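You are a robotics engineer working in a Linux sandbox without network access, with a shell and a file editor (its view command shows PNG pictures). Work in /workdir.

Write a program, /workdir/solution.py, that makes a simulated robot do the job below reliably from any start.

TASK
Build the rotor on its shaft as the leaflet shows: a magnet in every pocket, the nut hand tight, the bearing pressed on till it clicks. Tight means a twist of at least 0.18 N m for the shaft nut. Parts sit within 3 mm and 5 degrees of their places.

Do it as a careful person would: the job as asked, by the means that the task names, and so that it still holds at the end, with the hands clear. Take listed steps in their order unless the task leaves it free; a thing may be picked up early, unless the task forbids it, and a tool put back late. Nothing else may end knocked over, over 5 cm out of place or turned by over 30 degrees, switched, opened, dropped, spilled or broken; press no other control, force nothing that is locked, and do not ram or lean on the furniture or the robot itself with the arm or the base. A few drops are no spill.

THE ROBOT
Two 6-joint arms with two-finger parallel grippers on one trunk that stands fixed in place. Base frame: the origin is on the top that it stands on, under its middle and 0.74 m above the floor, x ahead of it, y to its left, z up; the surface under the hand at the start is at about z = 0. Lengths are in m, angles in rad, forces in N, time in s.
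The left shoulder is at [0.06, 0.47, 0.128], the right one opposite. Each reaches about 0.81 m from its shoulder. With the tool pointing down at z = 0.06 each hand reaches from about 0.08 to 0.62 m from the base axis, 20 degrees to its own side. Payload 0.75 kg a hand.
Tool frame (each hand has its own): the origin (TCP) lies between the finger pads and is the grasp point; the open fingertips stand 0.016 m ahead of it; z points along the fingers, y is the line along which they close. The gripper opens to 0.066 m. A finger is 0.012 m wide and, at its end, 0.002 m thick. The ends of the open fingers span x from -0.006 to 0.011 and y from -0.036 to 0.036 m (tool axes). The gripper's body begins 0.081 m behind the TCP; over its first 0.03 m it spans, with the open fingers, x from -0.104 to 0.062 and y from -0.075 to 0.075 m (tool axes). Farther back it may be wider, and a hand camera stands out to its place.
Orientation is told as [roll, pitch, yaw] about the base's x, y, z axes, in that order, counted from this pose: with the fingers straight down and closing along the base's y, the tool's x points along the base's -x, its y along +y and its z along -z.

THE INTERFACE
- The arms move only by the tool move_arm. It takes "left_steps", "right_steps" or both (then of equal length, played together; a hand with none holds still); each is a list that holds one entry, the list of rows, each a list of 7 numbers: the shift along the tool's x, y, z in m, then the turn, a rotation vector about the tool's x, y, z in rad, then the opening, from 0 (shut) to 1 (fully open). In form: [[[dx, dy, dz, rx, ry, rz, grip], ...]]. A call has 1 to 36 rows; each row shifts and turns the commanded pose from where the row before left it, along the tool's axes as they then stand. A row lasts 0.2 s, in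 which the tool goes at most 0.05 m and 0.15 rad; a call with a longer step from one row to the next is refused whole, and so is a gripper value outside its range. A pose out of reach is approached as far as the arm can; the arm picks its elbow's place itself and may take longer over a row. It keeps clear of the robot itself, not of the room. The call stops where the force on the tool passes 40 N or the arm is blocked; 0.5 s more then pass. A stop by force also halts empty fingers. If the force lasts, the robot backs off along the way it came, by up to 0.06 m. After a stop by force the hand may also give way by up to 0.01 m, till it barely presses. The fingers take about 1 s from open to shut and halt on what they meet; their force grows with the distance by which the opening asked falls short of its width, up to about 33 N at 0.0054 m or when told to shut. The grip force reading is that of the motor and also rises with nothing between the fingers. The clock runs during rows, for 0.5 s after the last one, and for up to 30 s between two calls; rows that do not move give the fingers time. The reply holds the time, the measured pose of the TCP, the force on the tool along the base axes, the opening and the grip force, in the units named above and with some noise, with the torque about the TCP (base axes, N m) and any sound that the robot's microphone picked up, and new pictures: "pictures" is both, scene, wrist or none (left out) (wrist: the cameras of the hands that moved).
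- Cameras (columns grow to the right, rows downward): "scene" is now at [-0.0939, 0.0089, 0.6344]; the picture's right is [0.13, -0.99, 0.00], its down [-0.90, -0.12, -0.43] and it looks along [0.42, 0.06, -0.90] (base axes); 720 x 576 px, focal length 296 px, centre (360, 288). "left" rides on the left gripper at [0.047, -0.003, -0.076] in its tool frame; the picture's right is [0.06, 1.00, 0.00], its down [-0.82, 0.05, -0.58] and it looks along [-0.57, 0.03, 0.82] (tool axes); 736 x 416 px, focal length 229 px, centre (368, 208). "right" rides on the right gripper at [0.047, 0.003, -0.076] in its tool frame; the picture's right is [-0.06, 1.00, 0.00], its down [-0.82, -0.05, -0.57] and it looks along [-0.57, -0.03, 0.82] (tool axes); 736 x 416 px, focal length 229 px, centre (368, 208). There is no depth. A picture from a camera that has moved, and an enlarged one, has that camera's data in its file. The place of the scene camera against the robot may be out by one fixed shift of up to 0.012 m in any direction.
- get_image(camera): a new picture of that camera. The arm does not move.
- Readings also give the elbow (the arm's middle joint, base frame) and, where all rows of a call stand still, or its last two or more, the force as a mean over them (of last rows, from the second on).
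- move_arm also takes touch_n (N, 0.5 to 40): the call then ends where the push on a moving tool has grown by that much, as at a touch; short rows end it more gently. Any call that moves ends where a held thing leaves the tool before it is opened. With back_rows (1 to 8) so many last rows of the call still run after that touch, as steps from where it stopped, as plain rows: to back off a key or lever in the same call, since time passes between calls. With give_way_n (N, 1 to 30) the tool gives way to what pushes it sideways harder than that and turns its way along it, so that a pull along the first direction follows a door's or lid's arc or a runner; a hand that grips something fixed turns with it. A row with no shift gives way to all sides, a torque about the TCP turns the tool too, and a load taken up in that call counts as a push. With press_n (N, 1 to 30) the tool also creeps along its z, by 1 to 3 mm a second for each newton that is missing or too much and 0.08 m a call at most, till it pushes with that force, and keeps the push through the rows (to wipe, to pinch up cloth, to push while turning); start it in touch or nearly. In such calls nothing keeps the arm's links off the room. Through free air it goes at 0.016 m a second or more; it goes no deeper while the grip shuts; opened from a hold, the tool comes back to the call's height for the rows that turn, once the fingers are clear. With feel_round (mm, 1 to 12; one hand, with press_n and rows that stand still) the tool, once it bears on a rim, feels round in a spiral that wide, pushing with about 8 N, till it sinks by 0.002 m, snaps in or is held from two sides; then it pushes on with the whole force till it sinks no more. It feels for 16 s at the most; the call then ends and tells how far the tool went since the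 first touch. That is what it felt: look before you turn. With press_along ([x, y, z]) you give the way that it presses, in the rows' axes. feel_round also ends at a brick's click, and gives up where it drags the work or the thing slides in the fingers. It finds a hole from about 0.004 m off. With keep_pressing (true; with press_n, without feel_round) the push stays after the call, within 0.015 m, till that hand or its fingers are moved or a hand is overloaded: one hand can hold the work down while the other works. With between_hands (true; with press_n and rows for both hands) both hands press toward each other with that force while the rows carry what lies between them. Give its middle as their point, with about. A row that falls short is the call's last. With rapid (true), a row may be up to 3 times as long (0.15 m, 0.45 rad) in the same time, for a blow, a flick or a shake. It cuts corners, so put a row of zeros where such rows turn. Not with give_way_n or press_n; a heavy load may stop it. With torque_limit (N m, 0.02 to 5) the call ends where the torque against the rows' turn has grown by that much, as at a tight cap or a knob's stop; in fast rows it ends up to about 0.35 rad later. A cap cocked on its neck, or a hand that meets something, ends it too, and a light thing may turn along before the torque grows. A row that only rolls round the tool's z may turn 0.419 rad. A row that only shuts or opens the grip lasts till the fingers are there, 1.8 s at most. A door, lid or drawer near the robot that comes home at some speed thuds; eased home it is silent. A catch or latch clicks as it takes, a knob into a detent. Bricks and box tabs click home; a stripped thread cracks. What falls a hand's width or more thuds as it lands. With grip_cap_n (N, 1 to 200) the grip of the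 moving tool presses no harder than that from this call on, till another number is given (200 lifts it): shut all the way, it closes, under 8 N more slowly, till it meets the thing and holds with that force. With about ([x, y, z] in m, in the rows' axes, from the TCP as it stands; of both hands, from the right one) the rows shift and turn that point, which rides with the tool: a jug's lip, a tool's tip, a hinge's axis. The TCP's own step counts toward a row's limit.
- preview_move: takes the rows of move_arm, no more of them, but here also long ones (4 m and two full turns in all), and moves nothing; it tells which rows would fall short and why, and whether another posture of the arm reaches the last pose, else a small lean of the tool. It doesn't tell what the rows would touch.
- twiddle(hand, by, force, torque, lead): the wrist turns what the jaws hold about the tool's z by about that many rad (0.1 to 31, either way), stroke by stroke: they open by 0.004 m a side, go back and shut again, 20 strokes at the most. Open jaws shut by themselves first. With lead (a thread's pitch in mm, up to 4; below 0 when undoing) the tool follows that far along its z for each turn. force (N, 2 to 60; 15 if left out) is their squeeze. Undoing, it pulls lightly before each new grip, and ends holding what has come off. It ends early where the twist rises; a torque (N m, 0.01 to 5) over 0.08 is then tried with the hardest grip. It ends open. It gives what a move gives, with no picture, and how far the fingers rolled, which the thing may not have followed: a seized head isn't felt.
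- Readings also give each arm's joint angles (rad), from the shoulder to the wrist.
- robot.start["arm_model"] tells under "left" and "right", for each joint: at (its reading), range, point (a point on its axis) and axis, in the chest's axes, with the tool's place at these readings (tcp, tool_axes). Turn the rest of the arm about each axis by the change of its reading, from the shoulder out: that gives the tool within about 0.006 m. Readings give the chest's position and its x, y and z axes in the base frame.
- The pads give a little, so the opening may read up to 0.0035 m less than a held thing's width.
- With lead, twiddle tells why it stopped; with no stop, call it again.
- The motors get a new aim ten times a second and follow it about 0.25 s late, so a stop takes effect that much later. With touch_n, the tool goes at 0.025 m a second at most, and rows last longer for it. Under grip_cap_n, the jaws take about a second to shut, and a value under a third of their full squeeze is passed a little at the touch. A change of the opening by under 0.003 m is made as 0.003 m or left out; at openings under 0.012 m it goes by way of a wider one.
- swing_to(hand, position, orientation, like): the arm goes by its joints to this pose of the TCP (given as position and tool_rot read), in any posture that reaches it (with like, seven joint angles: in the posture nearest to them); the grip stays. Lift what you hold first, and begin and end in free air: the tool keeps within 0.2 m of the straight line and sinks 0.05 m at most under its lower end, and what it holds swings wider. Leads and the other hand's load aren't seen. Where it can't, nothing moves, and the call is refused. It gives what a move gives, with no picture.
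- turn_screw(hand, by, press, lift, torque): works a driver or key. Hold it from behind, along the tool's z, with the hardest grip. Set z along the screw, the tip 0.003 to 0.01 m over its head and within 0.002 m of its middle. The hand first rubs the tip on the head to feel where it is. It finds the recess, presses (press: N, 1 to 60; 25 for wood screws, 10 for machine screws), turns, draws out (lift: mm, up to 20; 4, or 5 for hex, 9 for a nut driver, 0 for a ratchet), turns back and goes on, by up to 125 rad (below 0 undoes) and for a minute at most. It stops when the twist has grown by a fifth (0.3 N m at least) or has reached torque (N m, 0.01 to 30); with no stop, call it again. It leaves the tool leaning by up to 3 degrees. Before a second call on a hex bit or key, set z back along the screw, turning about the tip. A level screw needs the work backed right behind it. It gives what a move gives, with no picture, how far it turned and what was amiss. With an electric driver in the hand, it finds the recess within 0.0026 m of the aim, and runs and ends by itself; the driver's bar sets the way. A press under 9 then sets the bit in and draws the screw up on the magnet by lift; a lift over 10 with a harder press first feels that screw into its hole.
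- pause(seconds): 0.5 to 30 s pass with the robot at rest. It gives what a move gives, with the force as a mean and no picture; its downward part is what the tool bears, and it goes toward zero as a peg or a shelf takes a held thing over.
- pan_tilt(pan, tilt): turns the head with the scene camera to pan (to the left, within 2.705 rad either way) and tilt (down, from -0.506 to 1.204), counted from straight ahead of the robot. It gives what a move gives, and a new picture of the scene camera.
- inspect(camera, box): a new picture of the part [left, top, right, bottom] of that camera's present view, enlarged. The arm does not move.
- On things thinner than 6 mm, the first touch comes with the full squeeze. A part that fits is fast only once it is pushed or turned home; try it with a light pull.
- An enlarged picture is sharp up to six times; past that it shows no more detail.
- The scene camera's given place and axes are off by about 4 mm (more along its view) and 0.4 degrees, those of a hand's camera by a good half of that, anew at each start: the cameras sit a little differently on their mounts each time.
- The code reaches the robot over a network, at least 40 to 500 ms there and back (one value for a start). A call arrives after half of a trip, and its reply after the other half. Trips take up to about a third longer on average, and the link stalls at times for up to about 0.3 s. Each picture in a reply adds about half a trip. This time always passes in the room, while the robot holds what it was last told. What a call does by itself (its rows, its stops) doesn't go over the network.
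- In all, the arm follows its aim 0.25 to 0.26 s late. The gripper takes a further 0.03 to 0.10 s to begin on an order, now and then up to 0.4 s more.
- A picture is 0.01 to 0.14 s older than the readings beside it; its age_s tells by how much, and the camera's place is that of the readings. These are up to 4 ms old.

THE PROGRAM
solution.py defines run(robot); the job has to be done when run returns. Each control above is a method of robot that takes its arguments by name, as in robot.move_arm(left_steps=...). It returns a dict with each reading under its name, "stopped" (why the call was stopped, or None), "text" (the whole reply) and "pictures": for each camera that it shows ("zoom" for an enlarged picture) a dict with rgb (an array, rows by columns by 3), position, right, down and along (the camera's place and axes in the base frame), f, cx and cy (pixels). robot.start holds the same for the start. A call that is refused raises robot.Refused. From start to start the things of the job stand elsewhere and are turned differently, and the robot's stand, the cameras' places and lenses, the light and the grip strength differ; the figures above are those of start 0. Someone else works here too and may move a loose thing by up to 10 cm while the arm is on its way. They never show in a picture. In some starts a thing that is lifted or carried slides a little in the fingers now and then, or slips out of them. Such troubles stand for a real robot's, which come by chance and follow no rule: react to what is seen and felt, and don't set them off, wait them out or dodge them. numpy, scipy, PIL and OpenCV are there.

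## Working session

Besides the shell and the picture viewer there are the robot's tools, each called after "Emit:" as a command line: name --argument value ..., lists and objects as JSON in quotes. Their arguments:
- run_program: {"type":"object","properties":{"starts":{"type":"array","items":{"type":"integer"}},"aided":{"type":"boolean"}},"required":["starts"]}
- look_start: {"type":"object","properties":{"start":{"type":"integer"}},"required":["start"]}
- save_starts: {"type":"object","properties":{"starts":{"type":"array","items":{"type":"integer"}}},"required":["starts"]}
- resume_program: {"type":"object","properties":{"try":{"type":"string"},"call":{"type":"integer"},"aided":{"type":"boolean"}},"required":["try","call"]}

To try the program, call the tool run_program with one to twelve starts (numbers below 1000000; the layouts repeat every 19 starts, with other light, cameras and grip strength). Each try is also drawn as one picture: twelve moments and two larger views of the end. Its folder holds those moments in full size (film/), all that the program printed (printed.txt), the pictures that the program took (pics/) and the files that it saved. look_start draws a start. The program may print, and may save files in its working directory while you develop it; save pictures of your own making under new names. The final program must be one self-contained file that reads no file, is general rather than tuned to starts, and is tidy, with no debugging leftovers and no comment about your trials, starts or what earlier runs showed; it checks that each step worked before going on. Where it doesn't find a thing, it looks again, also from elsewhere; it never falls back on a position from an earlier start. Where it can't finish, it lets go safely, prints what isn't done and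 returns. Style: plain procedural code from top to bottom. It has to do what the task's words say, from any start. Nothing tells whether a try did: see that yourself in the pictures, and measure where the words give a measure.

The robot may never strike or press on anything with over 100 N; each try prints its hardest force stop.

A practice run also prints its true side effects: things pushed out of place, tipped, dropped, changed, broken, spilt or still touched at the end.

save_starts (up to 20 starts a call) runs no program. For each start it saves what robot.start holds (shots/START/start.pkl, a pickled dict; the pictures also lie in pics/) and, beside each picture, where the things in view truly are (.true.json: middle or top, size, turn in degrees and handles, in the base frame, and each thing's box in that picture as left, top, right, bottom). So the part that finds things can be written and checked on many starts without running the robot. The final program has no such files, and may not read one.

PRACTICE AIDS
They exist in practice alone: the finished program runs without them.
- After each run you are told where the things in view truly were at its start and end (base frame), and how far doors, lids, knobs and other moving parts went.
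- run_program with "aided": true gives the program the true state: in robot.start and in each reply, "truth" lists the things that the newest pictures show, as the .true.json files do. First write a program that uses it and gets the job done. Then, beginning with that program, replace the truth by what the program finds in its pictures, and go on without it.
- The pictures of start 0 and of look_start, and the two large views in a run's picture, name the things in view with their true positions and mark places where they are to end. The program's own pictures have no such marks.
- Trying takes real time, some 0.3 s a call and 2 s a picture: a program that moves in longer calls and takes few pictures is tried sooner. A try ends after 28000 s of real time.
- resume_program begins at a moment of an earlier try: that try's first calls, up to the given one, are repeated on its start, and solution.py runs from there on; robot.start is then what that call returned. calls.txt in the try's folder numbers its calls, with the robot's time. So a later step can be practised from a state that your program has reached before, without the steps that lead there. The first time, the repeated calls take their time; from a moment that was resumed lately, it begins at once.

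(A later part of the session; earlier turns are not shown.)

```bash
cd /workdir; cat dev/p4_arm.py dev/p5_look.py
```

```text
# ---------------------------------------------------------------- the arms
# The motors' readings are off by an angle at each joint. "Read" poses are in the robot's terms,
# all others are true ones. Each joint trails its command, by a lag that is learnt for either way.

FRICTION = np.array([3, 10, 5, 3, 4, 4]) * 1e-3
LOADED = np.array([8, 45, 45, 30, 20, 15]) * 1e-3  # the most that a load adds to the lag
FINEST = np.array([0.8, 3, 1.2, 1.5, 1.5, 4]) * 1e-3  # a joint isn't asked to turn by less
STIFFNESS = np.array([150, 200, 170, 60, 80, 7])  # N m for each rad of lag


def read_pose(reply, name):
    axes = Rotation.from_euler("xyz", reply[name + "_tool_rot"]).as_matrix() @ FINGERS_DOWN
    return pose(reply[name + "_position"], axes)


def make_arm(robot, name):
    model, chest = robot.start["arm_model"][name], np.array(robot.start["chest position"])
    used = [k for k, axis in enumerate(model["axis"]) if any(axis)]
    axes, points, at, limits = (np.array(model[key], float)[used] for key in ("axis", "point", "at", "range"))
    if axes[5] @ model["tool_axes"][2] < 0:  # the last joint is to count about the tool's z
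        axes[5], at[5] = -axes[5], -at[5]
    home = pose(model["tcp"] + chest, Rotation.from_matrix(np.transpose(model["tool_axes"])).as_matrix())
    arm = SimpleNamespace(robot=robot, name=name, side=1 if name == "left" else -1, axes=unit(axes), points=points + chest,
                          at=at, limits=limits, home=home, offsets=np.zeros(6), shift=np.zeros(3),
                          lag=np.array([-FRICTION, FRICTION]), aim=read_pose(robot.start, name), opening=FULL_GAP, barred=[])
    arm.lens = robot.start["pictures"][name]
    arm.mount = inv(arm.aim) @ camera_pose(arm.lens)
    take_readings(arm, robot.start)
    return arm


def forward(arm, joints):
    """The tool's pose at these joint angles, and how it is nudged by a turn of each joint."""
    T, axes, points = np.eye(4), [], []
    for axis, point, R in zip(arm.axes, arm.points, rot(arm.axes * (joints - arm.at)[:, None])):
        axes.append(T[:3, :3] @ axis)
        points.append(apply(T, point))
        T = T @ pose(point - R @ point, R)
    T = T @ arm.home
    return T, np.c_[np.cross(axes, T[:3, 3] - np.array(points)), axes].T


def bearing(arm, T):
    x, y, _ = apply(T, (0, 0, -WRIST)) - arm.points[1]
    return np.arctan2(y, x)


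def roll(arm, T):
    """About the last joint's angle for this pose."""
    turn = heading(T @ inv(arm.home)) - bearing(arm, T) + bearing(arm, arm.home)
    return wrap(arm.at[5] - turn)


def inverse(arm, T):
    """The joint angles that bring the tool to this pose, or as near as they can."""
    joints = np.r_[arm.at[:5], roll(arm, T)]
    joints[0] += arm.axes[0, 2] * (bearing(arm, T) - bearing(arm, arm.home))
    for _ in range(20):
        here, J = forward(arm, joints)
        step = np.linalg.solve(J.T @ J + 1e-6 * np.eye(6), J.T @ difference(T, here))
        joints += step * min(1, 0.4 / max(np.abs(step).max(), 1e-9))
        if np.abs(step).max() < 1e-5:
            break
    return wrap(joints)


def joints_for(arm, T):
    """What the joints read when the tool truly is at this pose."""
    return wrap(inverse(arm, shifted(T, -arm.shift)) - arm.offsets)


def true_pose(arm, joints):
    return shifted(forward(arm, joints + arm.offsets)[0], arm.shift)


def take_readings(arm, reply):
    arm.reply = reply
    arm.read = read_pose(reply, arm.name)
    arm.joints = inverse(arm, arm.read)
    arm.tool = true_pose(arm, arm.joints)
    arm.gap = reply[arm.name + "_finger_gap"]


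def command(arm, aims, rest=2, **options):
    """Takes the commanded pose through the given read poses, a row for each, and then rests.
    Rows are rounded as the robot takes them, so that the commanded pose stays known."""
    steps = []
    for aim in aims:
        whole = inv(arm.aim) @ aim
        for left in range(int(max(norm(whole[:3, 3]) / 0.049, norm(rotvec(whole)) / 0.147)) + 1, 0, -1):
            whole = inv(arm.aim) @ aim
            steps.append(np.r_[np.round(whole[:3, 3] / left, 4), np.round(rotvec(whole) / left, 3)])
            arm.aim = arm.aim @ pose(steps[-1][:3], rot(steps[-1][3:]))
    rows = [[*map(float, step), float(np.clip(arm.opening / FULL_GAP, 0, 1))] for step in steps + [np.zeros(6)] * rest]
    for k in range(0, len(rows), 36):
        reply = arm.robot.move_arm(**{arm.name + "_steps": [rows[k:k + 36]]}, **options)
        take_readings(arm, reply)
        if reply["stopped"]:
            arm.aim = arm.read
            if "left the tool" in reply["text"]:
                raise Slipped
            return False
        if "as far as the arm can" in reply["text"]:
            arm.aim = forward(arm, arm.joints + arm.lag.mean(0))[0]
            return False
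    return True


def line(arm, A, B, stride):
    """Poses on the straight way from A to B. The tool turns the way that its last joint allows."""
    turn = wrap(bearing(arm, B) - bearing(arm, A)) - joints_for(arm, B)[5] + joints_for(arm, A)[5]
    tilt = rotvec(rz(-turn) @ B[:3, :3] @ A[:3, :3].T)
    shift = B[:3, 3] - A[:3, 3]
    count = int(max(norm(shift) / stride, (abs(turn) + norm(tilt)) / 0.125)) + 1
    return [pose(A[:3, 3] + s * shift, rz(s * turn) @ rot(s * tilt) @ A[:3, :3]) for s in np.arange(1, count + 1) / count]


def hand_pose(position, yaw):
    """The tool with its fingers straight down. At yaw 0 its camera is on the side of -x."""
    return pose(position, rz(yaw) @ FINGERS_DOWN)


def drive(arm, path, rest=2, learn=True, **options):
    """Takes the joints through a path of readings, with each command ahead by the joint's lag."""
    aims, reached, sense = [], arm.joints, np.zeros(6)
    for joints in path:
        going = np.abs(joints - reached) > FINEST
        sense, reached = np.where(going, np.sign(joints - reached), sense), np.where(going, joints, reached)
        aims.append(forward(arm, joints + arm.lag.mean(0) + sense * np.diff(arm.lag, axis=0)[0] / 2)[0])
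    done = command(arm, aims, rest, **options)
    if done and learn:
        short = np.clip(path[-1] - arm.joints, -0.03, 0.03)
        arm.lag += short * np.where(np.array([[-1], [1]]) == sense, 0.8, 0.3 * np.abs(sense))
        half = np.clip(np.diff(arm.lag, axis=0)[0] / 2, 0.3 * FRICTION, 2.5 * FRICTION)
        arm.lag = np.clip(arm.lag.mean(0), -LOADED, LOADED) + [-half, half]
    return done


def move(arm, T, stride=0.035, **options):
    return drive(arm, [joints_for(arm, P) for P in line(arm, arm.tool, T, stride)], **options)


def settle(arm, T, slack, tries=8):
    """Brings the tool to within slack of the pose: sideways (mm), in height (mm), in turn (degrees)."""
    weights = 1 / (np.repeat(slack, (2, 1, 3)) * np.repeat([MM, DEG], 3))
    for _ in range(tries):
        miss = difference(T, arm.tool) * weights
        if max(norm(miss[:2]), abs(miss[2]), norm(miss[3:])) < 1:
            return True
        J = forward(arm, arm.joints + arm.offsets)[1] * weights[:, None]
        step = np.linalg.solve(J.T @ J + np.diag((0.025 / FINEST) ** 2), J.T @ miss)
        for _ in range(2):
            free = np.abs(step) > FINEST
            step = np.linalg.solve((J * free).T @ (J * free) + np.diag((0.025 / FINEST) ** 2), (J * free).T @ miss)
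        drive(arm, [arm.joints + step])
    return False


def upward_force(arm):
    return arm.reply.get(arm.name + "_mean force", arm.reply[arm.name + "_wrist_force"])[2]


def glide(arm, T, slack):
    """On to the pose along its z in short steps, each of which corrects the one before.
    Tells whether the way was free."""
    rise = (arm.tool[:3, 3] - T[:3, 3]) @ -T[:3, 2]
    for left in np.linspace(rise, 0, max(1, round(rise / 0.0045)) + 1)[1:]:
        step, lag = shifted(T, -left * T[:3, 2]), arm.lag.copy()
        done = move(arm, step)
        state(arm, 'glide', step)  #D
        short = (step[:3, 3] - arm.tool[:3, 3]) @ T[:3, 2]
        if short > 0.002 and upward_force(arm) > 12 or short > 0.005 and (upward_force(arm) > 7 or not done):
            arm.lag = lag
            return False
    if slack:
        settle(arm, T, (slack, 1.5, 0.8), 4)
    return True


def touch_down(arm, T, way, beyond):
    """Nears the pose along the way in short steps, till the tool bears on something or is that far beyond.
    Tells whether it bears."""
    move(arm, shifted(T, -0.012 * way), 0.005)
    settle(arm, shifted(T, -0.012 * way), (1.2, 2, 1), 4)
    free = min(upward_force(arm), 1)
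    for depth in np.arange(-0.009, beyond, 0.003):
        step = shifted(T, depth * way)
        move(arm, step, 0.003, learn=False, rest=3)
        state(arm, 'touch', step)  #D
        if upward_force(arm) - free > (4 if depth > -0.004 else 8):
            return True
    return False


def push(arm, T, force):
    """Stays at the pose and bears down with that force."""
    joints = joints_for(arm, T)
    return drive(arm, [joints - force * forward(arm, joints + arm.offsets)[1][2] / STIFFNESS], rest=3, learn=False)


def relax(arm):
    drive(arm, [arm.joints], learn=False)


def spare_reach(arm, T):
    return STRETCH - norm(apply(T, (0, 0, -WRIST)) - arm.shift - arm.points[1])


def within_reach(arm, T):
    """The pose, drawn toward the shoulder if need be."""
    while spare_reach(arm, T) < 0.005:
        T = shifted(T, rz(bearing(arm, T)) @ (-0.003, 0, 0))
    return T


def at_height(T, z):
    return shifted(T, (z - T[2, 3]) * UP)


def tilt(T):
    """How far the fingers are from pointing straight down."""
    return np.pi - lean(T)


def is_at(arm, T, slack):
    return norm(difference(T, arm.tool) * np.repeat((1, 0.1), 3)) < slack


def cross(arm, T):
    """Through free air to the pose: on a straight line or, with tilted fingers, by an even turn of all joints."""
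    if max(tilt(arm.tool), tilt(T)) < 12 * DEG:
        return move(arm, T, rest=1)
    goal = joints_for(arm, T)
    count = int(np.abs(goal - arm.joints).max() / 0.07) + 2
    return drive(arm, list(np.linspace(arm.joints, goal, count)[1:]), rest=1)


def gets_to(arm, T):
    """Up, across and down to the pose. After a stop it tries again from higher up, and by way of
    the open middle where the robot's own body is in the way. Tells whether the hand got there."""
    for height in CRUISE + 0.035 * (max(tilt(arm.tool), tilt(T)) > 12 * DEG) + np.array([0, 0.025, 0.05]):
        if "robot's body" in arm.reply["text"] and arm.tool[2, 3] > 0.15:
            command(arm, [shifted(arm.read, 0.04 * unit(arm.read[:3, 3] * (1, 1, 0) + (0.05, 0, 0)) + 0.015 * UP)])
            cross(arm, hand_pose((0.24, 0.15 * arm.side, 0.21), 0))
        start, end = (within_reach(arm, at_height(P, max(height, P[2, 3]))) for P in (arm.tool, T))
        if arm.tool[2, 3] < height - 0.01 and not move(arm, start, 0.02, rest=0, learn=False) and arm.reply["stopped"]:
            continue
        if not cross(arm, end) and (arm.reply["stopped"] or not is_at(arm, end, 0.03)):
            continue
        if norm(end[:3, 3] - T[:3, 3]) < 0.001 or move(arm, T, 0.02):
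            return True
        if not arm.reply["stopped"]:
            return is_at(arm, T, 0.012)
    if arm.reply["stopped"]:
        raise Trouble("something is in the %s hand's way" % arm.name)
    return False


def travel(arm, T):
    if not gets_to(arm, T):
        raise Trouble("the %s arm does not reach far enough" % arm.name)


def park(arm):
    place = hand_pose((0.27, 0.44 * arm.side, 0.22), 0)
    if norm(arm.tool[:3, 3] - place[:3, 3]) > 0.04:
        travel(arm, place)


def set_opening(arm, gap):
    arm.opening = gap
    command(arm, [], rest=3)


# ---------------------------------------------------------------- looking at the table


def scene_view(robot):
    """The table as one enlarged picture, put together from tiles."""
    whole = robot.get_image(camera="scene")["pictures"]["scene"]
    camera, size = camera_pose(whole), np.array(whole["rgb"].shape[1::-1])
    tile, pixels = size // 3, project(make_view(whole, camera), CELLS[:, None] + grid(CELL / 2, CELL / 2)).reshape(-1, 2)
    low, high = (np.clip(end, 0, size).astype(int) for end in (pixels.min(0) - 10, pixels.max(0)))
    rgb = cv2.resize(whole["rgb"], None, fx=3, fy=3, interpolation=cv2.INTER_CUBIC)
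    for u in range(low[0], high[0], tile[0]):
        for v in range(low[1], high[1], tile[1]):
            corner = np.minimum((u, v), size - tile)
            zoom = robot.inspect(camera="scene", box=[*map(int, corner), *map(int, corner + tile)])["pictures"]["zoom"]
            rgb[3 * corner[1]:3 * (corner + tile)[1], 3 * corner[0]:3 * (corner + tile)[0]] = cv2.resize(zoom["rgb"], tuple(3 * tile))
    return make_view(dict(rgb=rgb, f=3 * whole["f"], cx=3 * whole["cx"], cy=3 * whole["cy"]), camera)


def hide_sheets(view):
    """Hides the leaflet, whose drawings look like the parts, and other paper.
    Gives, for each sheet, the points of the table that it covers."""
    points = grid(0.7, 0.004) + (0.3, 0, 0)
    side = int(np.sqrt(len(points)))
    colours = sample(view.image, project(view, points).reshape(side, side, 2))
    against_table = colours / np.median(colours.reshape(-1, 3)[norm(points - (0.15, 0, 0)) < 0.25], 0)
    warmth = against_table[..., 0] / against_table[..., 2]
    white = (against_table[..., 0] > 1.12) & (warmth > 1.1) & (warmth < 1.3) | (colours.min(-1) > 240)
    white &= ((points[:, 0] > 0) & (points[:, 0] < 0.75) & (np.abs(points[:, 1]) < 0.6)).reshape(side, side)
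    count, labels, stats, _ = cv2.connectedComponentsWithStats(white.astype(np.uint8))
    sheets = [points[labels.ravel() == k] for k in range(1, count) if stats[k, cv2.CC_STAT_AREA] > 500]
    for sheet in sheets:
        hide(view, sheet)
    return sheets


def coloured_like(view, part, T):
    """Discs and tray are yellow, stack and stand are not. The small parts mirror what is around them."""
    corners = apply(T, part.solid)
    points = corners.mean(0) + (corners - corners.mean(0)) * np.linspace(0.55, 0.85, 6)[:, None, None]
    red, _, blue = sample(view.image, project(view, points)).T
    return part.radius < 0.02 or (np.median(red / blue) > 1.22) == (part is A_DISC or part is A_TRAY)


def find_in_scene(view, part, count=1, rest=0.0):
    """The places of so many parts of a kind that lie at the height rest, or of fewer if they aren't all seen."""
    pixel = np.clip(part.radius / 14, 1.8 * MM, 4 * MM)
    found = locate(view, part, CELLS + rest * UP, CELL / 2, pixel, count + 5)
    found = [T for share, T in found if share > 0.55 and coloured_like(view, part, T)][:count]
    for T in found:
        hide(view, apply(T, part.solid))
    return found


def hand_view(arm, centre=None, radius=None):
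    """The hand camera's picture, or the enlarged part of it that shows a ball round the centre."""
    camera, lens = arm.tool @ arm.mount, arm.lens
    if centre is None:
        picture = arm.robot.get_image(camera=arm.name)["pictures"][arm.name]
    else:
        size = np.array(lens["rgb"].shape[1::-1])
        point = apply(inv(camera), centre)
        middle = point[:2] / point[2] * lens["f"] + (lens["cx"], lens["cy"])
        half = size / size[1] * np.clip(1.2 * radius * lens["f"] / point[2], size[1] / 12, size[1] / 2.1)
        middle = np.clip(middle, half, size - half)
        picture = arm.robot.inspect(camera=arm.name, box=[*map(int, middle - half), *map(int, middle + half)])["pictures"]["zoom"]
    view = make_view(picture, camera)
    for solid in finger_solids(arm.gap):
        hide(view, apply(arm.tool, solid))
    return view


# ---------------------------------------------------------------- calibration


def measure_mount(arm):
    """Finds where the hand's camera truly sits, from its view of the fingers."""
    view = make_view(arm.robot.get_image(camera=arm.name)["pictures"][arm.name], arm.mount)
    edges = finger_edges(arm.gap)
    T = best_places(view, [pose()], edges, grid(0.009, 0.001, np.arange(-6, 7) * 0.002), 0.0008)[0]
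    T = fit(view, T, edges, (5, 5, 5, 0.1, 0.1, 0.2), (2, 1.5, 1, 0.6, 0.5, 0.4))
    if support(view, T, edges)[0] < 0.8:
        return False
    arm.mount = inv(T) @ arm.mount
    return True


def sight_stand(view, stand, doubt):
    """The stand's pose as this view has it, if it is within doubt (m) of where it is expected."""
    edges = unshaded(view, stand, STAND_BASE, STAND_SOLIDS)
    shifts = grid(doubt, 0.002, np.linspace(-0.7, 0.7, 9) * doubt)
    T = best_places(view, turned(stand, range(-12, 13, 3)), thinned(edges, 90), shifts, 0.002)[0]
    T = fit(view, T, edges, (10, 10, 10, 5, 5, 5), (5, 4, 3, 2, 1.5, 1))
    results = []
    for tilt in grid(9 * DEG, 3 * DEG):
        guess = nudged(T, np.r_[0, 0, 0, tilt])
        edges = unshaded(view, guess, STAND, STAND_SOLIDS)
        guess = fit(view, guess, edges, (10, 10, 10, 5, 5, 5), (4, 2.5, 1.5, 1, 0.6))
        results.append((*support(view, guess, edges), guess))
    share, seen, T = max(results, key=lambda entry: entry[0])
    return T if share > 0.72 and seen > 80 else None


def solve_offsets(arm, stand, sights):
    """Sets the joints' offsets so that all sights (joints, the stand in the tool's frame) agree."""
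    def misses(x):
        arm.offsets, arm.shift = x[:6], x[6:]
        middle = pose((0, 0, 0.06))
        rows = [difference(true_pose(arm, joints) @ seen @ middle, stand @ middle) for joints, seen in sights]
        return np.r_[np.ravel(np.array(rows) / np.repeat([0.4 * MM, 0.2 * DEG], 3)), x[:6] / (3 * DEG), x[6:] / (8 * MM, 8 * MM, 2 * MM)]

    misses(least_squares(misses, np.r_[arm.offsets, arm.shift], x_scale=0.01, loss="soft_l1").x)
    arm.tool = true_pose(arm, arm.joints)


def calibrate(arm, stand):
    """Looks at the stand from several sides to learn how the arm's readings are off. Gives the views."""
    towards_arm = arm.points[1, :2] - stand[:2, 3]
    beyond_reach = max(0, norm(towards_arm) - 0.55)
    sights, views, mounted = [], [], measure_mount(arm)
    for distance, height, aside in [(0.06, 0.2, 0), (0.1, 0.17, 40), (0.11, 0.16, -20), (0.17, 0.11, 10), (0.09, 0.19, 20), (0.14, 0.14, -10)]:
        azimuth = np.arctan2(towards_arm[1], towards_arm[0]) - arm.side * aside * DEG
        move(arm, hand_pose(stand[:3, 3] + rz(azimuth) @ (distance + beyond_reach, 0, height), azimuth + np.pi), rest=3)
        mounted = mounted or measure_mount(arm)
        view = hand_view(arm, stand[:3, 3] + 0.05 * UP, 0.08 if sights else 0.13)
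        T = sight_stand(view, stand, 0.016 if sights else 0.05)
        if mounted and T is not None:
            sights.append((arm.joints, inv(arm.tool) @ T))
            view.camera = stand @ inv(T) @ view.camera
            views.append(view)
            solve_offsets(arm, stand, sights)
        if len(sights) == 4:
            break
    if len(sights) < 2:
        raise Trouble("the %s hand's camera does not find the shaft's stand" % arm.name)
    return views


def face_key(stand, views):
    """The stand's pose, turned so that its x points to the key: the dark stripe on the shaft."""
    heights = np.linspace(55, 80, 12)
    shades = []
    for T in turned(stand, (0, 90, 180, 270)):
        seen = []
        for view in views:
            stripe, middle = (project(view, apply(T, cuboid([r], [0], heights))) for r in (8.6, 0))
            if unit(view.camera[:2, 3] - T[:2, 3]) @ T[:2, 0] > 0.15 and in_sight(view, stripe).all():
                seen.append(np.median(sample(view.image, stripe[None])) / np.percentile(sample(view.image, np.array([stripe, middle])), 90))
        shades.append(np.mean(seen) if seen else 0.8)
    return turned(stand, [90 * np.argmin(shades)])[0]
```

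```bash
cd /workdir; cat dev/p6_plan.py dev/p7_handle.py
```

```text
# ---------------------------------------------------------------- choosing hand and grasp


def filled(xs, ys, zs):
    return cuboid(*(np.linspace(low, high, int((high - low) / 10) + 2) for low, high in (xs, ys)), zs)


CROSSBAR = filled((-35, 35), (-75, 75), (-75, -112))
BODY = np.vstack([CROSSBAR, filled((30, 65), (-12, 12), (-72, -100)), filled((-110, -30), (-24, 24), (-100, -150)),
                  cuboid((-35, 0, 35), (-35, 0, 35), (-150, -195, -240))])
POLE = np.vstack([cylinder(62, 0, 0), cylinder(62, 500, 500) - (0.175, 0, 0)])
ENOUGH = 0.003  # the least room that a pose has to leave


def on_rotor(job, P):
    return norm(P[:2, 3] - job.stand[:2, 3]) < 0.045 and P[2, 3] > COLLAR - 0.005


def fixtures(job):
    """The low things that are screwed to the table: the stand's base, the tray, the pegs' bar."""
    screw = cylinder(4.5, 0, 8)
    solids = [apply(job.stand, A_STAND.solid), apply(job.tray, A_TRAY.solid), apply(job.tray, TRAY_PLATE)]
    solids += [apply(job.stand, screw + (x, y, 0.0072)) for x, y in product((-0.043, 0.043), repeat=2)]
    solids += [apply(job.tray, screw + (0, y, 0)) for y in (-0.081, 0.081)]
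    solids += [np.vstack([cylinder(16, 0, 14), cylinder(6, 0, 21)]) + peg for peg in job.pegs]
    if len(job.pegs) == 2:
        x, y, _ = job.pegs[1] - job.pegs[0]
        solids += [np.vstack([PEG_FOOT @ rz(np.arctan2(y, x)).T + peg for peg in job.pegs]), screw + np.mean(job.pegs, 0)]
    return solids


def fixed_solids(job):
    bases = [cylinder(72, 0, 200) + arm.points[0] * (1, 1, 0) for arm in job.arms]
    return [POLE, *bases, *fixtures(job), *(np.vstack([sheet, sheet + (0.07, 0, 0.27)]) for sheet in job.sheets)]


def loose_solids(job, but=None):
    return [apply(P, part.solid) for part in LOOSE for P in job.lying[part.name] if P is not but]


def obstacles(job, but=None):
    """The planes that bound each solid on the table, but for the part at that pose, and the rotor if it is there."""
    sizes = [(8.3, 0, 98), (6.3, 0, 123)]
    if but is None or not on_rotor(job, but):
        sizes += [(28, 0, 88), (16, 0, 111)]
    solids = fixed_solids(job) + loose_solids(job, but) + [apply(job.stand, cylinder(*size)) for size in sizes]
    return [ConvexHull(points).equations for points in solids]


def clearance(solids, points):
    return min((points @ planes[:, :3].T + planes[:, 3]).max(1).min() for planes in solids)


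def room(arm, T, gap, solids):
    """How far the tool at this pose is from the nearest limit: a solid, the arm's reach, a joint's end,
    a pose that the arm has failed to reach."""
    corners = np.array(finger_solids(gap)).reshape(2, -1, 4, 3)
    fingers = apply(T, np.linspace(corners[:, :-1], corners[:, 1:], 4).reshape(-1, 3)) + 0.003 * UP
    body = apply(T, BODY)
    spare_turn = arm.limits[5, 1] - abs(roll(arm, T) - arm.offsets[5])
    if tilt(T) > 12 * DEG:
        joints = joints_for(arm, T)
        spare_turn = min(*(joints - arm.limits[:, 0]), *(arm.limits[:, 1] - joints), joints[4] - 0.3, 1.9 - abs(joints[3]))
    from_base = norm(((body if tilt(T) > 12 * DEG else apply(T, CROSSBAR)) - arm.shift - arm.points[0])[:, :2]).min() - 0.097
    from_barred = [norm(difference(T, B) * np.repeat((1, 0.05), 3)) - 0.04 for B in arm.barred]
    return min(clearance(solids, body), body[:, 2].min(), from_base, 3 * clearance(solids, fingers), spare_reach(arm, T),
               0.1 * (spare_turn - 4 * DEG), *from_barred)


def merit(room_left):
    """More room is better, but beyond 25 mm hardly so."""
    return np.minimum(room_left, 0.025 + 0.05 * (room_left - 0.025))


def open_for(part):
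    return min(part.width + 0.012, FULL_GAP)


def grasp_pose(part, P, turn):
    """The tool's pose to hold the part that is at P, turned so far about the part's axis."""
    return P @ pose(axes=rz(turn)) @ hand_pose((part.pad, 0, part.tips + TIPS), 0)


def grasp_turns(part):
    return np.arange(0, 360, part.period if part is A_NUT or part is A_MAGNET else 10) * DEG


def rooms(job, arm, part, P, rise):
    """The room at P and on the way up from there, for each of the part's grasps."""
    solids = obstacles(job, P)
    tools = [grasp_pose(part, P, turn) for turn in grasp_turns(part)]
    return np.array([min(room(arm, T, open_for(part), solids), spare_reach(arm, shifted(T, rise * UP))) for T in tools])


def best_turn(job, arm, part, P, seat):
    """The grasp with the most room for taking the part and for mounting it, or else for taking it.
    Gives its turn, the room for taking and the room for both."""
    to_take = rooms(job, arm, part, P, 0.025)
    to_mount = rooms(job, arm, part, seat, 0.04 if part is A_MAGNET else SHAFT_TIP + 0.006 - seat[2, 3])
    both = np.minimum(to_take, to_mount if part.name in KEYWAYS else to_mount.max())
    swings = np.abs([roll(arm, grasp_pose(part, P, turn)) - arm.joints[5] for turn in grasp_turns(part)])
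    best = np.argmax(merit(both if both.max() > ENOUGH else to_take) - 0.0005 * swings)
    return grasp_turns(part)[best], to_take[best], both[best]


def choose(job, part, seat):
    """The hand and the part of this kind that suit each other best, and whether that hand can mount it at once."""
    options = []
    for arm, P in product(job.arms, job.lying[part.name]):
        _, to_take, both = best_turn(job, arm, part, P, seat)
        ease = min(0.12, *(spare_reach(arm, grasp_pose(part, Q, 0)) for Q in (P, seat)))
        options.append((both > ENOUGH, merit(both if both > ENOUGH else to_take) + 0.03 * ease, arm, P))
    at_once, _, arm, P = max(options, key=lambda option: option[:2])
    return arm, P, at_once


def levelled(part, P):
    """The pose in which the part stands exactly upright where it is at P."""
    middle = apply(P, part.height / 2 * UP)
    return pose(middle - part.height / 2 * UP, rz(np.arctan2(P[1, 0], P[0, 0])))


def is_handy(job, part, P):
    """Whether either hand could take the part at P or, if it isn't upright, one of them could set it up."""
    if abs(P[2, 2]) < 0.9:
        return plan_fetch(job, part, P).sets_up
    return min(rooms(job, arm, part, levelled(part, P), 0.025).max() for arm in job.arms) > 2 * ENOUGH


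def free_spots(job, near):
    """Bare places on the table. Those come first that are near, open, and in reach of both hands."""
    solids = obstacles(job)
    spots = np.array([spot for spot in grid(0.36, 0.024) + (0.2, 0, 0) if 0 < spot[0] < 0.42])
    gaps = np.array([clearance(solids, spot[None] + 0.002 * UP) for spot in spots])
    patches = sample(job.view.image, project(job.view, spots[:, None] + grid(0.032, 0.004)))
    bare = (gaps > 0.04) & (np.ptp(patches, axis=1).max(1) < 0.3 * patches.mean((1, 2)))
    reach = np.array([min(spare_reach(arm, hand_pose(spot + 0.07 * UP, 0)) for arm in job.arms) for spot in spots])
    costs = norm(spots - near * (1, 1, 0)) - 3 * np.minimum(reach, 0.025) - 3 * np.minimum(gaps, 0.07)
    return spots[bare][np.argsort(costs[bare])]


def plan_put(job, arm, part, held, axes, gap):
    """The tool's pose to put the held part down at a free spot, with these axes but for a turn about
    the vertical: where it is handy, or else where there is room."""
    solids, middle, fallback = obstacles(job), part.height / 2 * UP, []
    for spot in free_spots(job, arm.tool[:3, 3])[:100]:
        options = []
        for angle in np.arange(0, 360, 30) * DEG:
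            P = pose(spot - rz(angle) @ axes @ middle, rz(angle) @ axes)
            T = shifted(P, -apply(P, part.solid)[:, 2].min() * UP) @ inv(held)
            options.append((merit(room(arm, T, gap, solids)) - 0.001 * abs(roll(arm, T)), T))
        for worth, T in sorted(options, key=lambda option: -option[0])[:4]:
            if worth > 2 * ENOUGH:
                if is_handy(job, part, T @ held):
                    return T
                fallback.append(T)
    if not fallback:
        raise Trouble("there is no room to put the %s down" % part.name)
    return fallback[0]


def fetch_options(job, arm, part, P, spare, aside):
    """Grips on a part however it lies, with the opening so much wider than it, and so far (a share of
    its length) off its middle. Best are those after which a turn about the closing line sets it up."""
    solids, corners, middle = obstacles(job, P), apply(P, part.solid), apply(P, part.height / 2 * UP)
    lines = [P[:3, :3] @ rz(a * DEG)[:, 1] for a in range(0, 360, 90 if part is A_MAGNET else 30 if part is A_NUT else 10)]
    for y, pitch in product(lines + [P[:3, 2], -P[:3, 2]], np.array([0, 40, -47]) * DEG):
        slope, y = abs(y[2]), unit(y * (1, 1, 0))
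        if slope > 0.6:
            continue
        x, gap = np.cross(UP, y), min(np.ptp(corners @ y) + spare, FULL_GAP)
        turns = np.arctan2(P[:3, 2] @ x, P[2, 2]) + np.pi * np.arange(-1, 2)
        turns = [turn for turn in turns if -53 * DEG < pitch + turn < 46 * DEG and abs(P[:3, 2] @ y) < 0.6]
        axes = rot(pitch * y) @ np.c_[x, y, -UP]
        T = pose(middle + aside * np.ptp(corners @ x) * x, axes) @ pose((-0.0035, 0, 0.006 - TIPS))
        lowest = min(apply(T, finger)[:, 2].min() for finger in finger_solids(gap))
        T = shifted(T, -axes[:, 2] * max(0, corners[:, 2].min() - lowest) / np.cos(pitch))
        worth = merit(min(room(arm, shifted(T, -back * axes[:, 2]), gap, solids) for back in (0, 0.03)))
        sets_up = bool(turns) and worth > (2 * ENOUGH if pitch != 0 else 0)
        turn = rot(turns[0] * y) if sets_up and abs(turns[0]) > 10 * DEG else np.eye(3)
        failures = sum(norm(middle - place) < 0.008 and abs(y @ line) > 0.9 for place, line in job.failed)
        worth += 0.03 * sets_up - 0.03 * slope - 0.005 * abs(pitch) - 0.006 * failures
        yield SimpleNamespace(worth=worth, arm=arm, tool=T, gap=gap, turn=turn, sets_up=sets_up)


def plan_fetch(job, part, P):
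    """The best grip on a part however it lies. Narrow ones are tried only where it is cramped."""
    options = []
    for spare, aside in [(0.012, 0), (0.007, 0), (0.007, 0.3), (0.007, -0.3)][:4 if part is A_MAGNET else 2]:
        options += [option for arm in job.arms for option in fetch_options(job, arm, part, P, spare, aside)]
        best = max(options, key=lambda option: option.worth)
        if best.worth > 3 * ENOUGH:
            break
    return best


# ---------------------------------------------------------------- taking and putting down


def see_keyway(view, part, T):
    """The part's pose, turned so that its x points to its keyway."""
    options, scores = turned(T, np.arange(0, 360, part.period or 3)), []
    for P in options:
        offset, contrast, _, _ = measure(view, P, KEYWAYS[part.name], 0.8 * MM)
        scores.append(np.sum(np.sqrt(contrast) * np.exp(-(offset / (0.5 * MM)) ** 2)))
    log('keyway', np.sort(scores)[::-1][:8] / len(part.detail))  #D
    return fit(view, options[np.argmax(scores)], np.vstack([part.outline, part.detail]), (1, 1, 1, 0.3, 0.3, 5), (0.8, 0.6, 0.5, 0.4))


def see_lying(arm, part, P, half):
    """The pose of the part that lies upright, if the hand's camera finds it within half of P."""
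    view = hand_view(arm, P[:3, 3] + part.height / 2 * UP, max(part.radius, part.height / 2) + half)
    share, T = locate(view, part, [P[:3, 3]], half, max(0.001, part.radius / 25), 6)[0]
    log('lying', part.name, '%.2f' % share, xyh(T), truth_of(part, T))  #D
    if share < 0.6:
        return None
    if part.name in KEYWAYS:
        return see_keyway(view, part, T)
    return min(turned(T, np.arange(0, 360, part.period or 10)), key=lambda Q: abs(wrap(heading(Q) - heading(P))))


def holds(arm, part):
    return abs(arm.gap + 0.0008 - part.width) < 0.003


def see_held(arm, part, held, just_taken=False):
    """The part's pose in the tool's frame. Just taken, it is at the height at which it lay; later it may have slid."""
    if not holds(arm, part):
        raise Slipped
    view = hand_view(arm, apply(arm.tool @ held, (0, 0, part.height / 2)), max(part.radius, part.height / 2) + 0.01)
    view.camera, view.hidden[:] = arm.mount, 0
    edges = part.outline if just_taken else np.vstack([part.outline, part.detail])
    slides = np.arange(-3, max(10, (part.height - part.tips) / MM), 1.5)
    if just_taken:
        doubt, changes = (2, 0.5, 0.5, 0.4, 0.4, 3), [(x, 0) for x in (0, 0.7, -0.7, 1.5, -1.5)]
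    else:
        doubt, changes = (0.4, 0.5, 1.5, 0.5, 0.5, 1.5), [(0, z) for z in slides]
    results = []
    for x, z in changes:
        T = fit(view, shifted(held, (x * MM, 0, z * MM)), edges, doubt, (1, 0.6, 0.5, 0.4))
        results.append((closeness(view, T, edges) - 0.02 * abs(x) - 0.01 * min(abs(z), 8), T))
    if not just_taken and max(share for share, _ in results) < 0.55:
        T = closest_fit(view, turned(held, range(-9, 10, 3)), edges, cuboid(np.arange(-5, 6), [0], slides), (1, 0.5, 1.5, 1, 3, 3))
        results.append((closeness(view, T, edges) - 0.15, T))
    share, T = max(results, key=lambda entry: entry[0])
    log('held', part.name, '%.2f %.2f' % (share, support(view, T, edges)[0]), (difference(T, held) / U).round(1), 'in hand', T[:3, 3] / MM, 'at', xyh(arm.tool @ T), truth_of(part, arm.tool @ T))  #D
    return T if share > 0.3 else held


def use(job, arm):
    job.last = arm
    for other in job.arms:
        if other is not arm:
            park(other)


def forget(job, part, P):
    job.lying[part.name] = [Q for Q in job.lying[part.name] if Q is not P]


def let_go(arm, gap):
    """Opens to the gap and takes the hand up."""
    relax(arm)
    set_opening(arm, gap)
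    move(arm, within_reach(arm, at_height(arm.tool, max(0.15, arm.tool[2, 3]))), 0.01)


def lifts(arm):
    """Takes up what has just been gripped, unless a light pull shows that it is fast."""
    start = arm.tool
    for rise in (0.005, 0.009):
        move(arm, shifted(start, rise * UP), learn=False, rest=3)
        state(arm, 'lift', shifted(start, rise * UP))  #D
        if upward_force(arm) < -10 and arm.tool[2, 3] < start[2, 3] + rise / 2:
            return False
    move(arm, shifted(start, 0.025 * UP), 0.006, rest=1)
    return True


def go_over(job, arm, part, P, seat):
    """Takes the open hand over the part. Tells whether the arm gets there."""
    grasp = grasp_pose(part, P, best_turn(job, arm, part, P, seat)[0])
    over = at_height(grasp, max(0.075, P[2, 3] + part.height + 0.035))
    arm.opening = open_for(part)
    if gets_to(arm, over):
        return True
    arm.barred.append(grasp)
    return False


def take(job, arm, part, P, seat):
    """Picks up the upright part under the hand, that was seen at P. Gives its pose in the tool's frame, or None."""
    hover = arm.tool[2, 3]
    forget(job, part, P)
    P = see_lying(arm, part, P, 0.008 if part is A_MAGNET else 0.02)
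    if P is None:
        return None
    turn = best_turn(job, arm, part, P, seat)[0]
    above = shifted(grasp_pose(part, P, turn), (part.height - part.tips + 0.005) * UP)
    if abs(roll(arm, above) - arm.joints[5]) > 25 * DEG:
        if not gets_to(arm, at_height(above, hover)):
            arm.barred.append(grasp_pose(part, P, turn))
            return None
    else:
        move(arm, at_height(above, hover), rest=0, learn=False)
    move(arm, above, 0.01)
    settle(arm, above, (1, 2, 1), 4)
    P = see_lying(arm, part, P, 0.005)
    if P is None:
        return None
    grasp = grasp_pose(part, P, turn)
    if not glide(arm, grasp, 0.8):
        return None
    state(arm, 'settled', grasp)  #D
    set_opening(arm, 0)
    state(arm, 'shut', grasp)  #D
    if not holds(arm, part):
        return None
    held = inv(arm.tool) @ P
    held[1, 3] = 0
    held = see_held(arm, part, held, just_taken=True)
    move(arm, shifted(grasp, 0.025 * UP), 0.006, rest=1)
    return held


def put_down(job, arm, part, held, axes, gap):
    """Sets the held part on a free spot, with these axes but for a turn about the vertical. Gives its pose."""
    for _ in range(4):
        T = plan_put(job, arm, part, held, axes, gap)
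        log('put at', xyh(T), xyh(T @ held))  #D
        if gets_to(arm, shifted(T, 0.03 * UP)):
            touch_down(arm, T, -UP, 0.012)
        if arm.gap < 0.002:
            raise Slipped
        if is_at(arm, T, 0.018):
            P = arm.tool @ held
            let_go(arm, gap)
            return shifted(P, -apply(P, part.solid)[:, 2].min() * UP)
        arm.barred.append(T)
    raise Trouble("the %s hand finds no place to put the %s down" % (arm.name, part.name))


def relay(job, arm, part, held):
    """Puts the upright part down where either hand can take it."""
    job.lying[part.name].append(levelled(part, put_down(job, arm, part, held, np.eye(3), open_for(part))))
```

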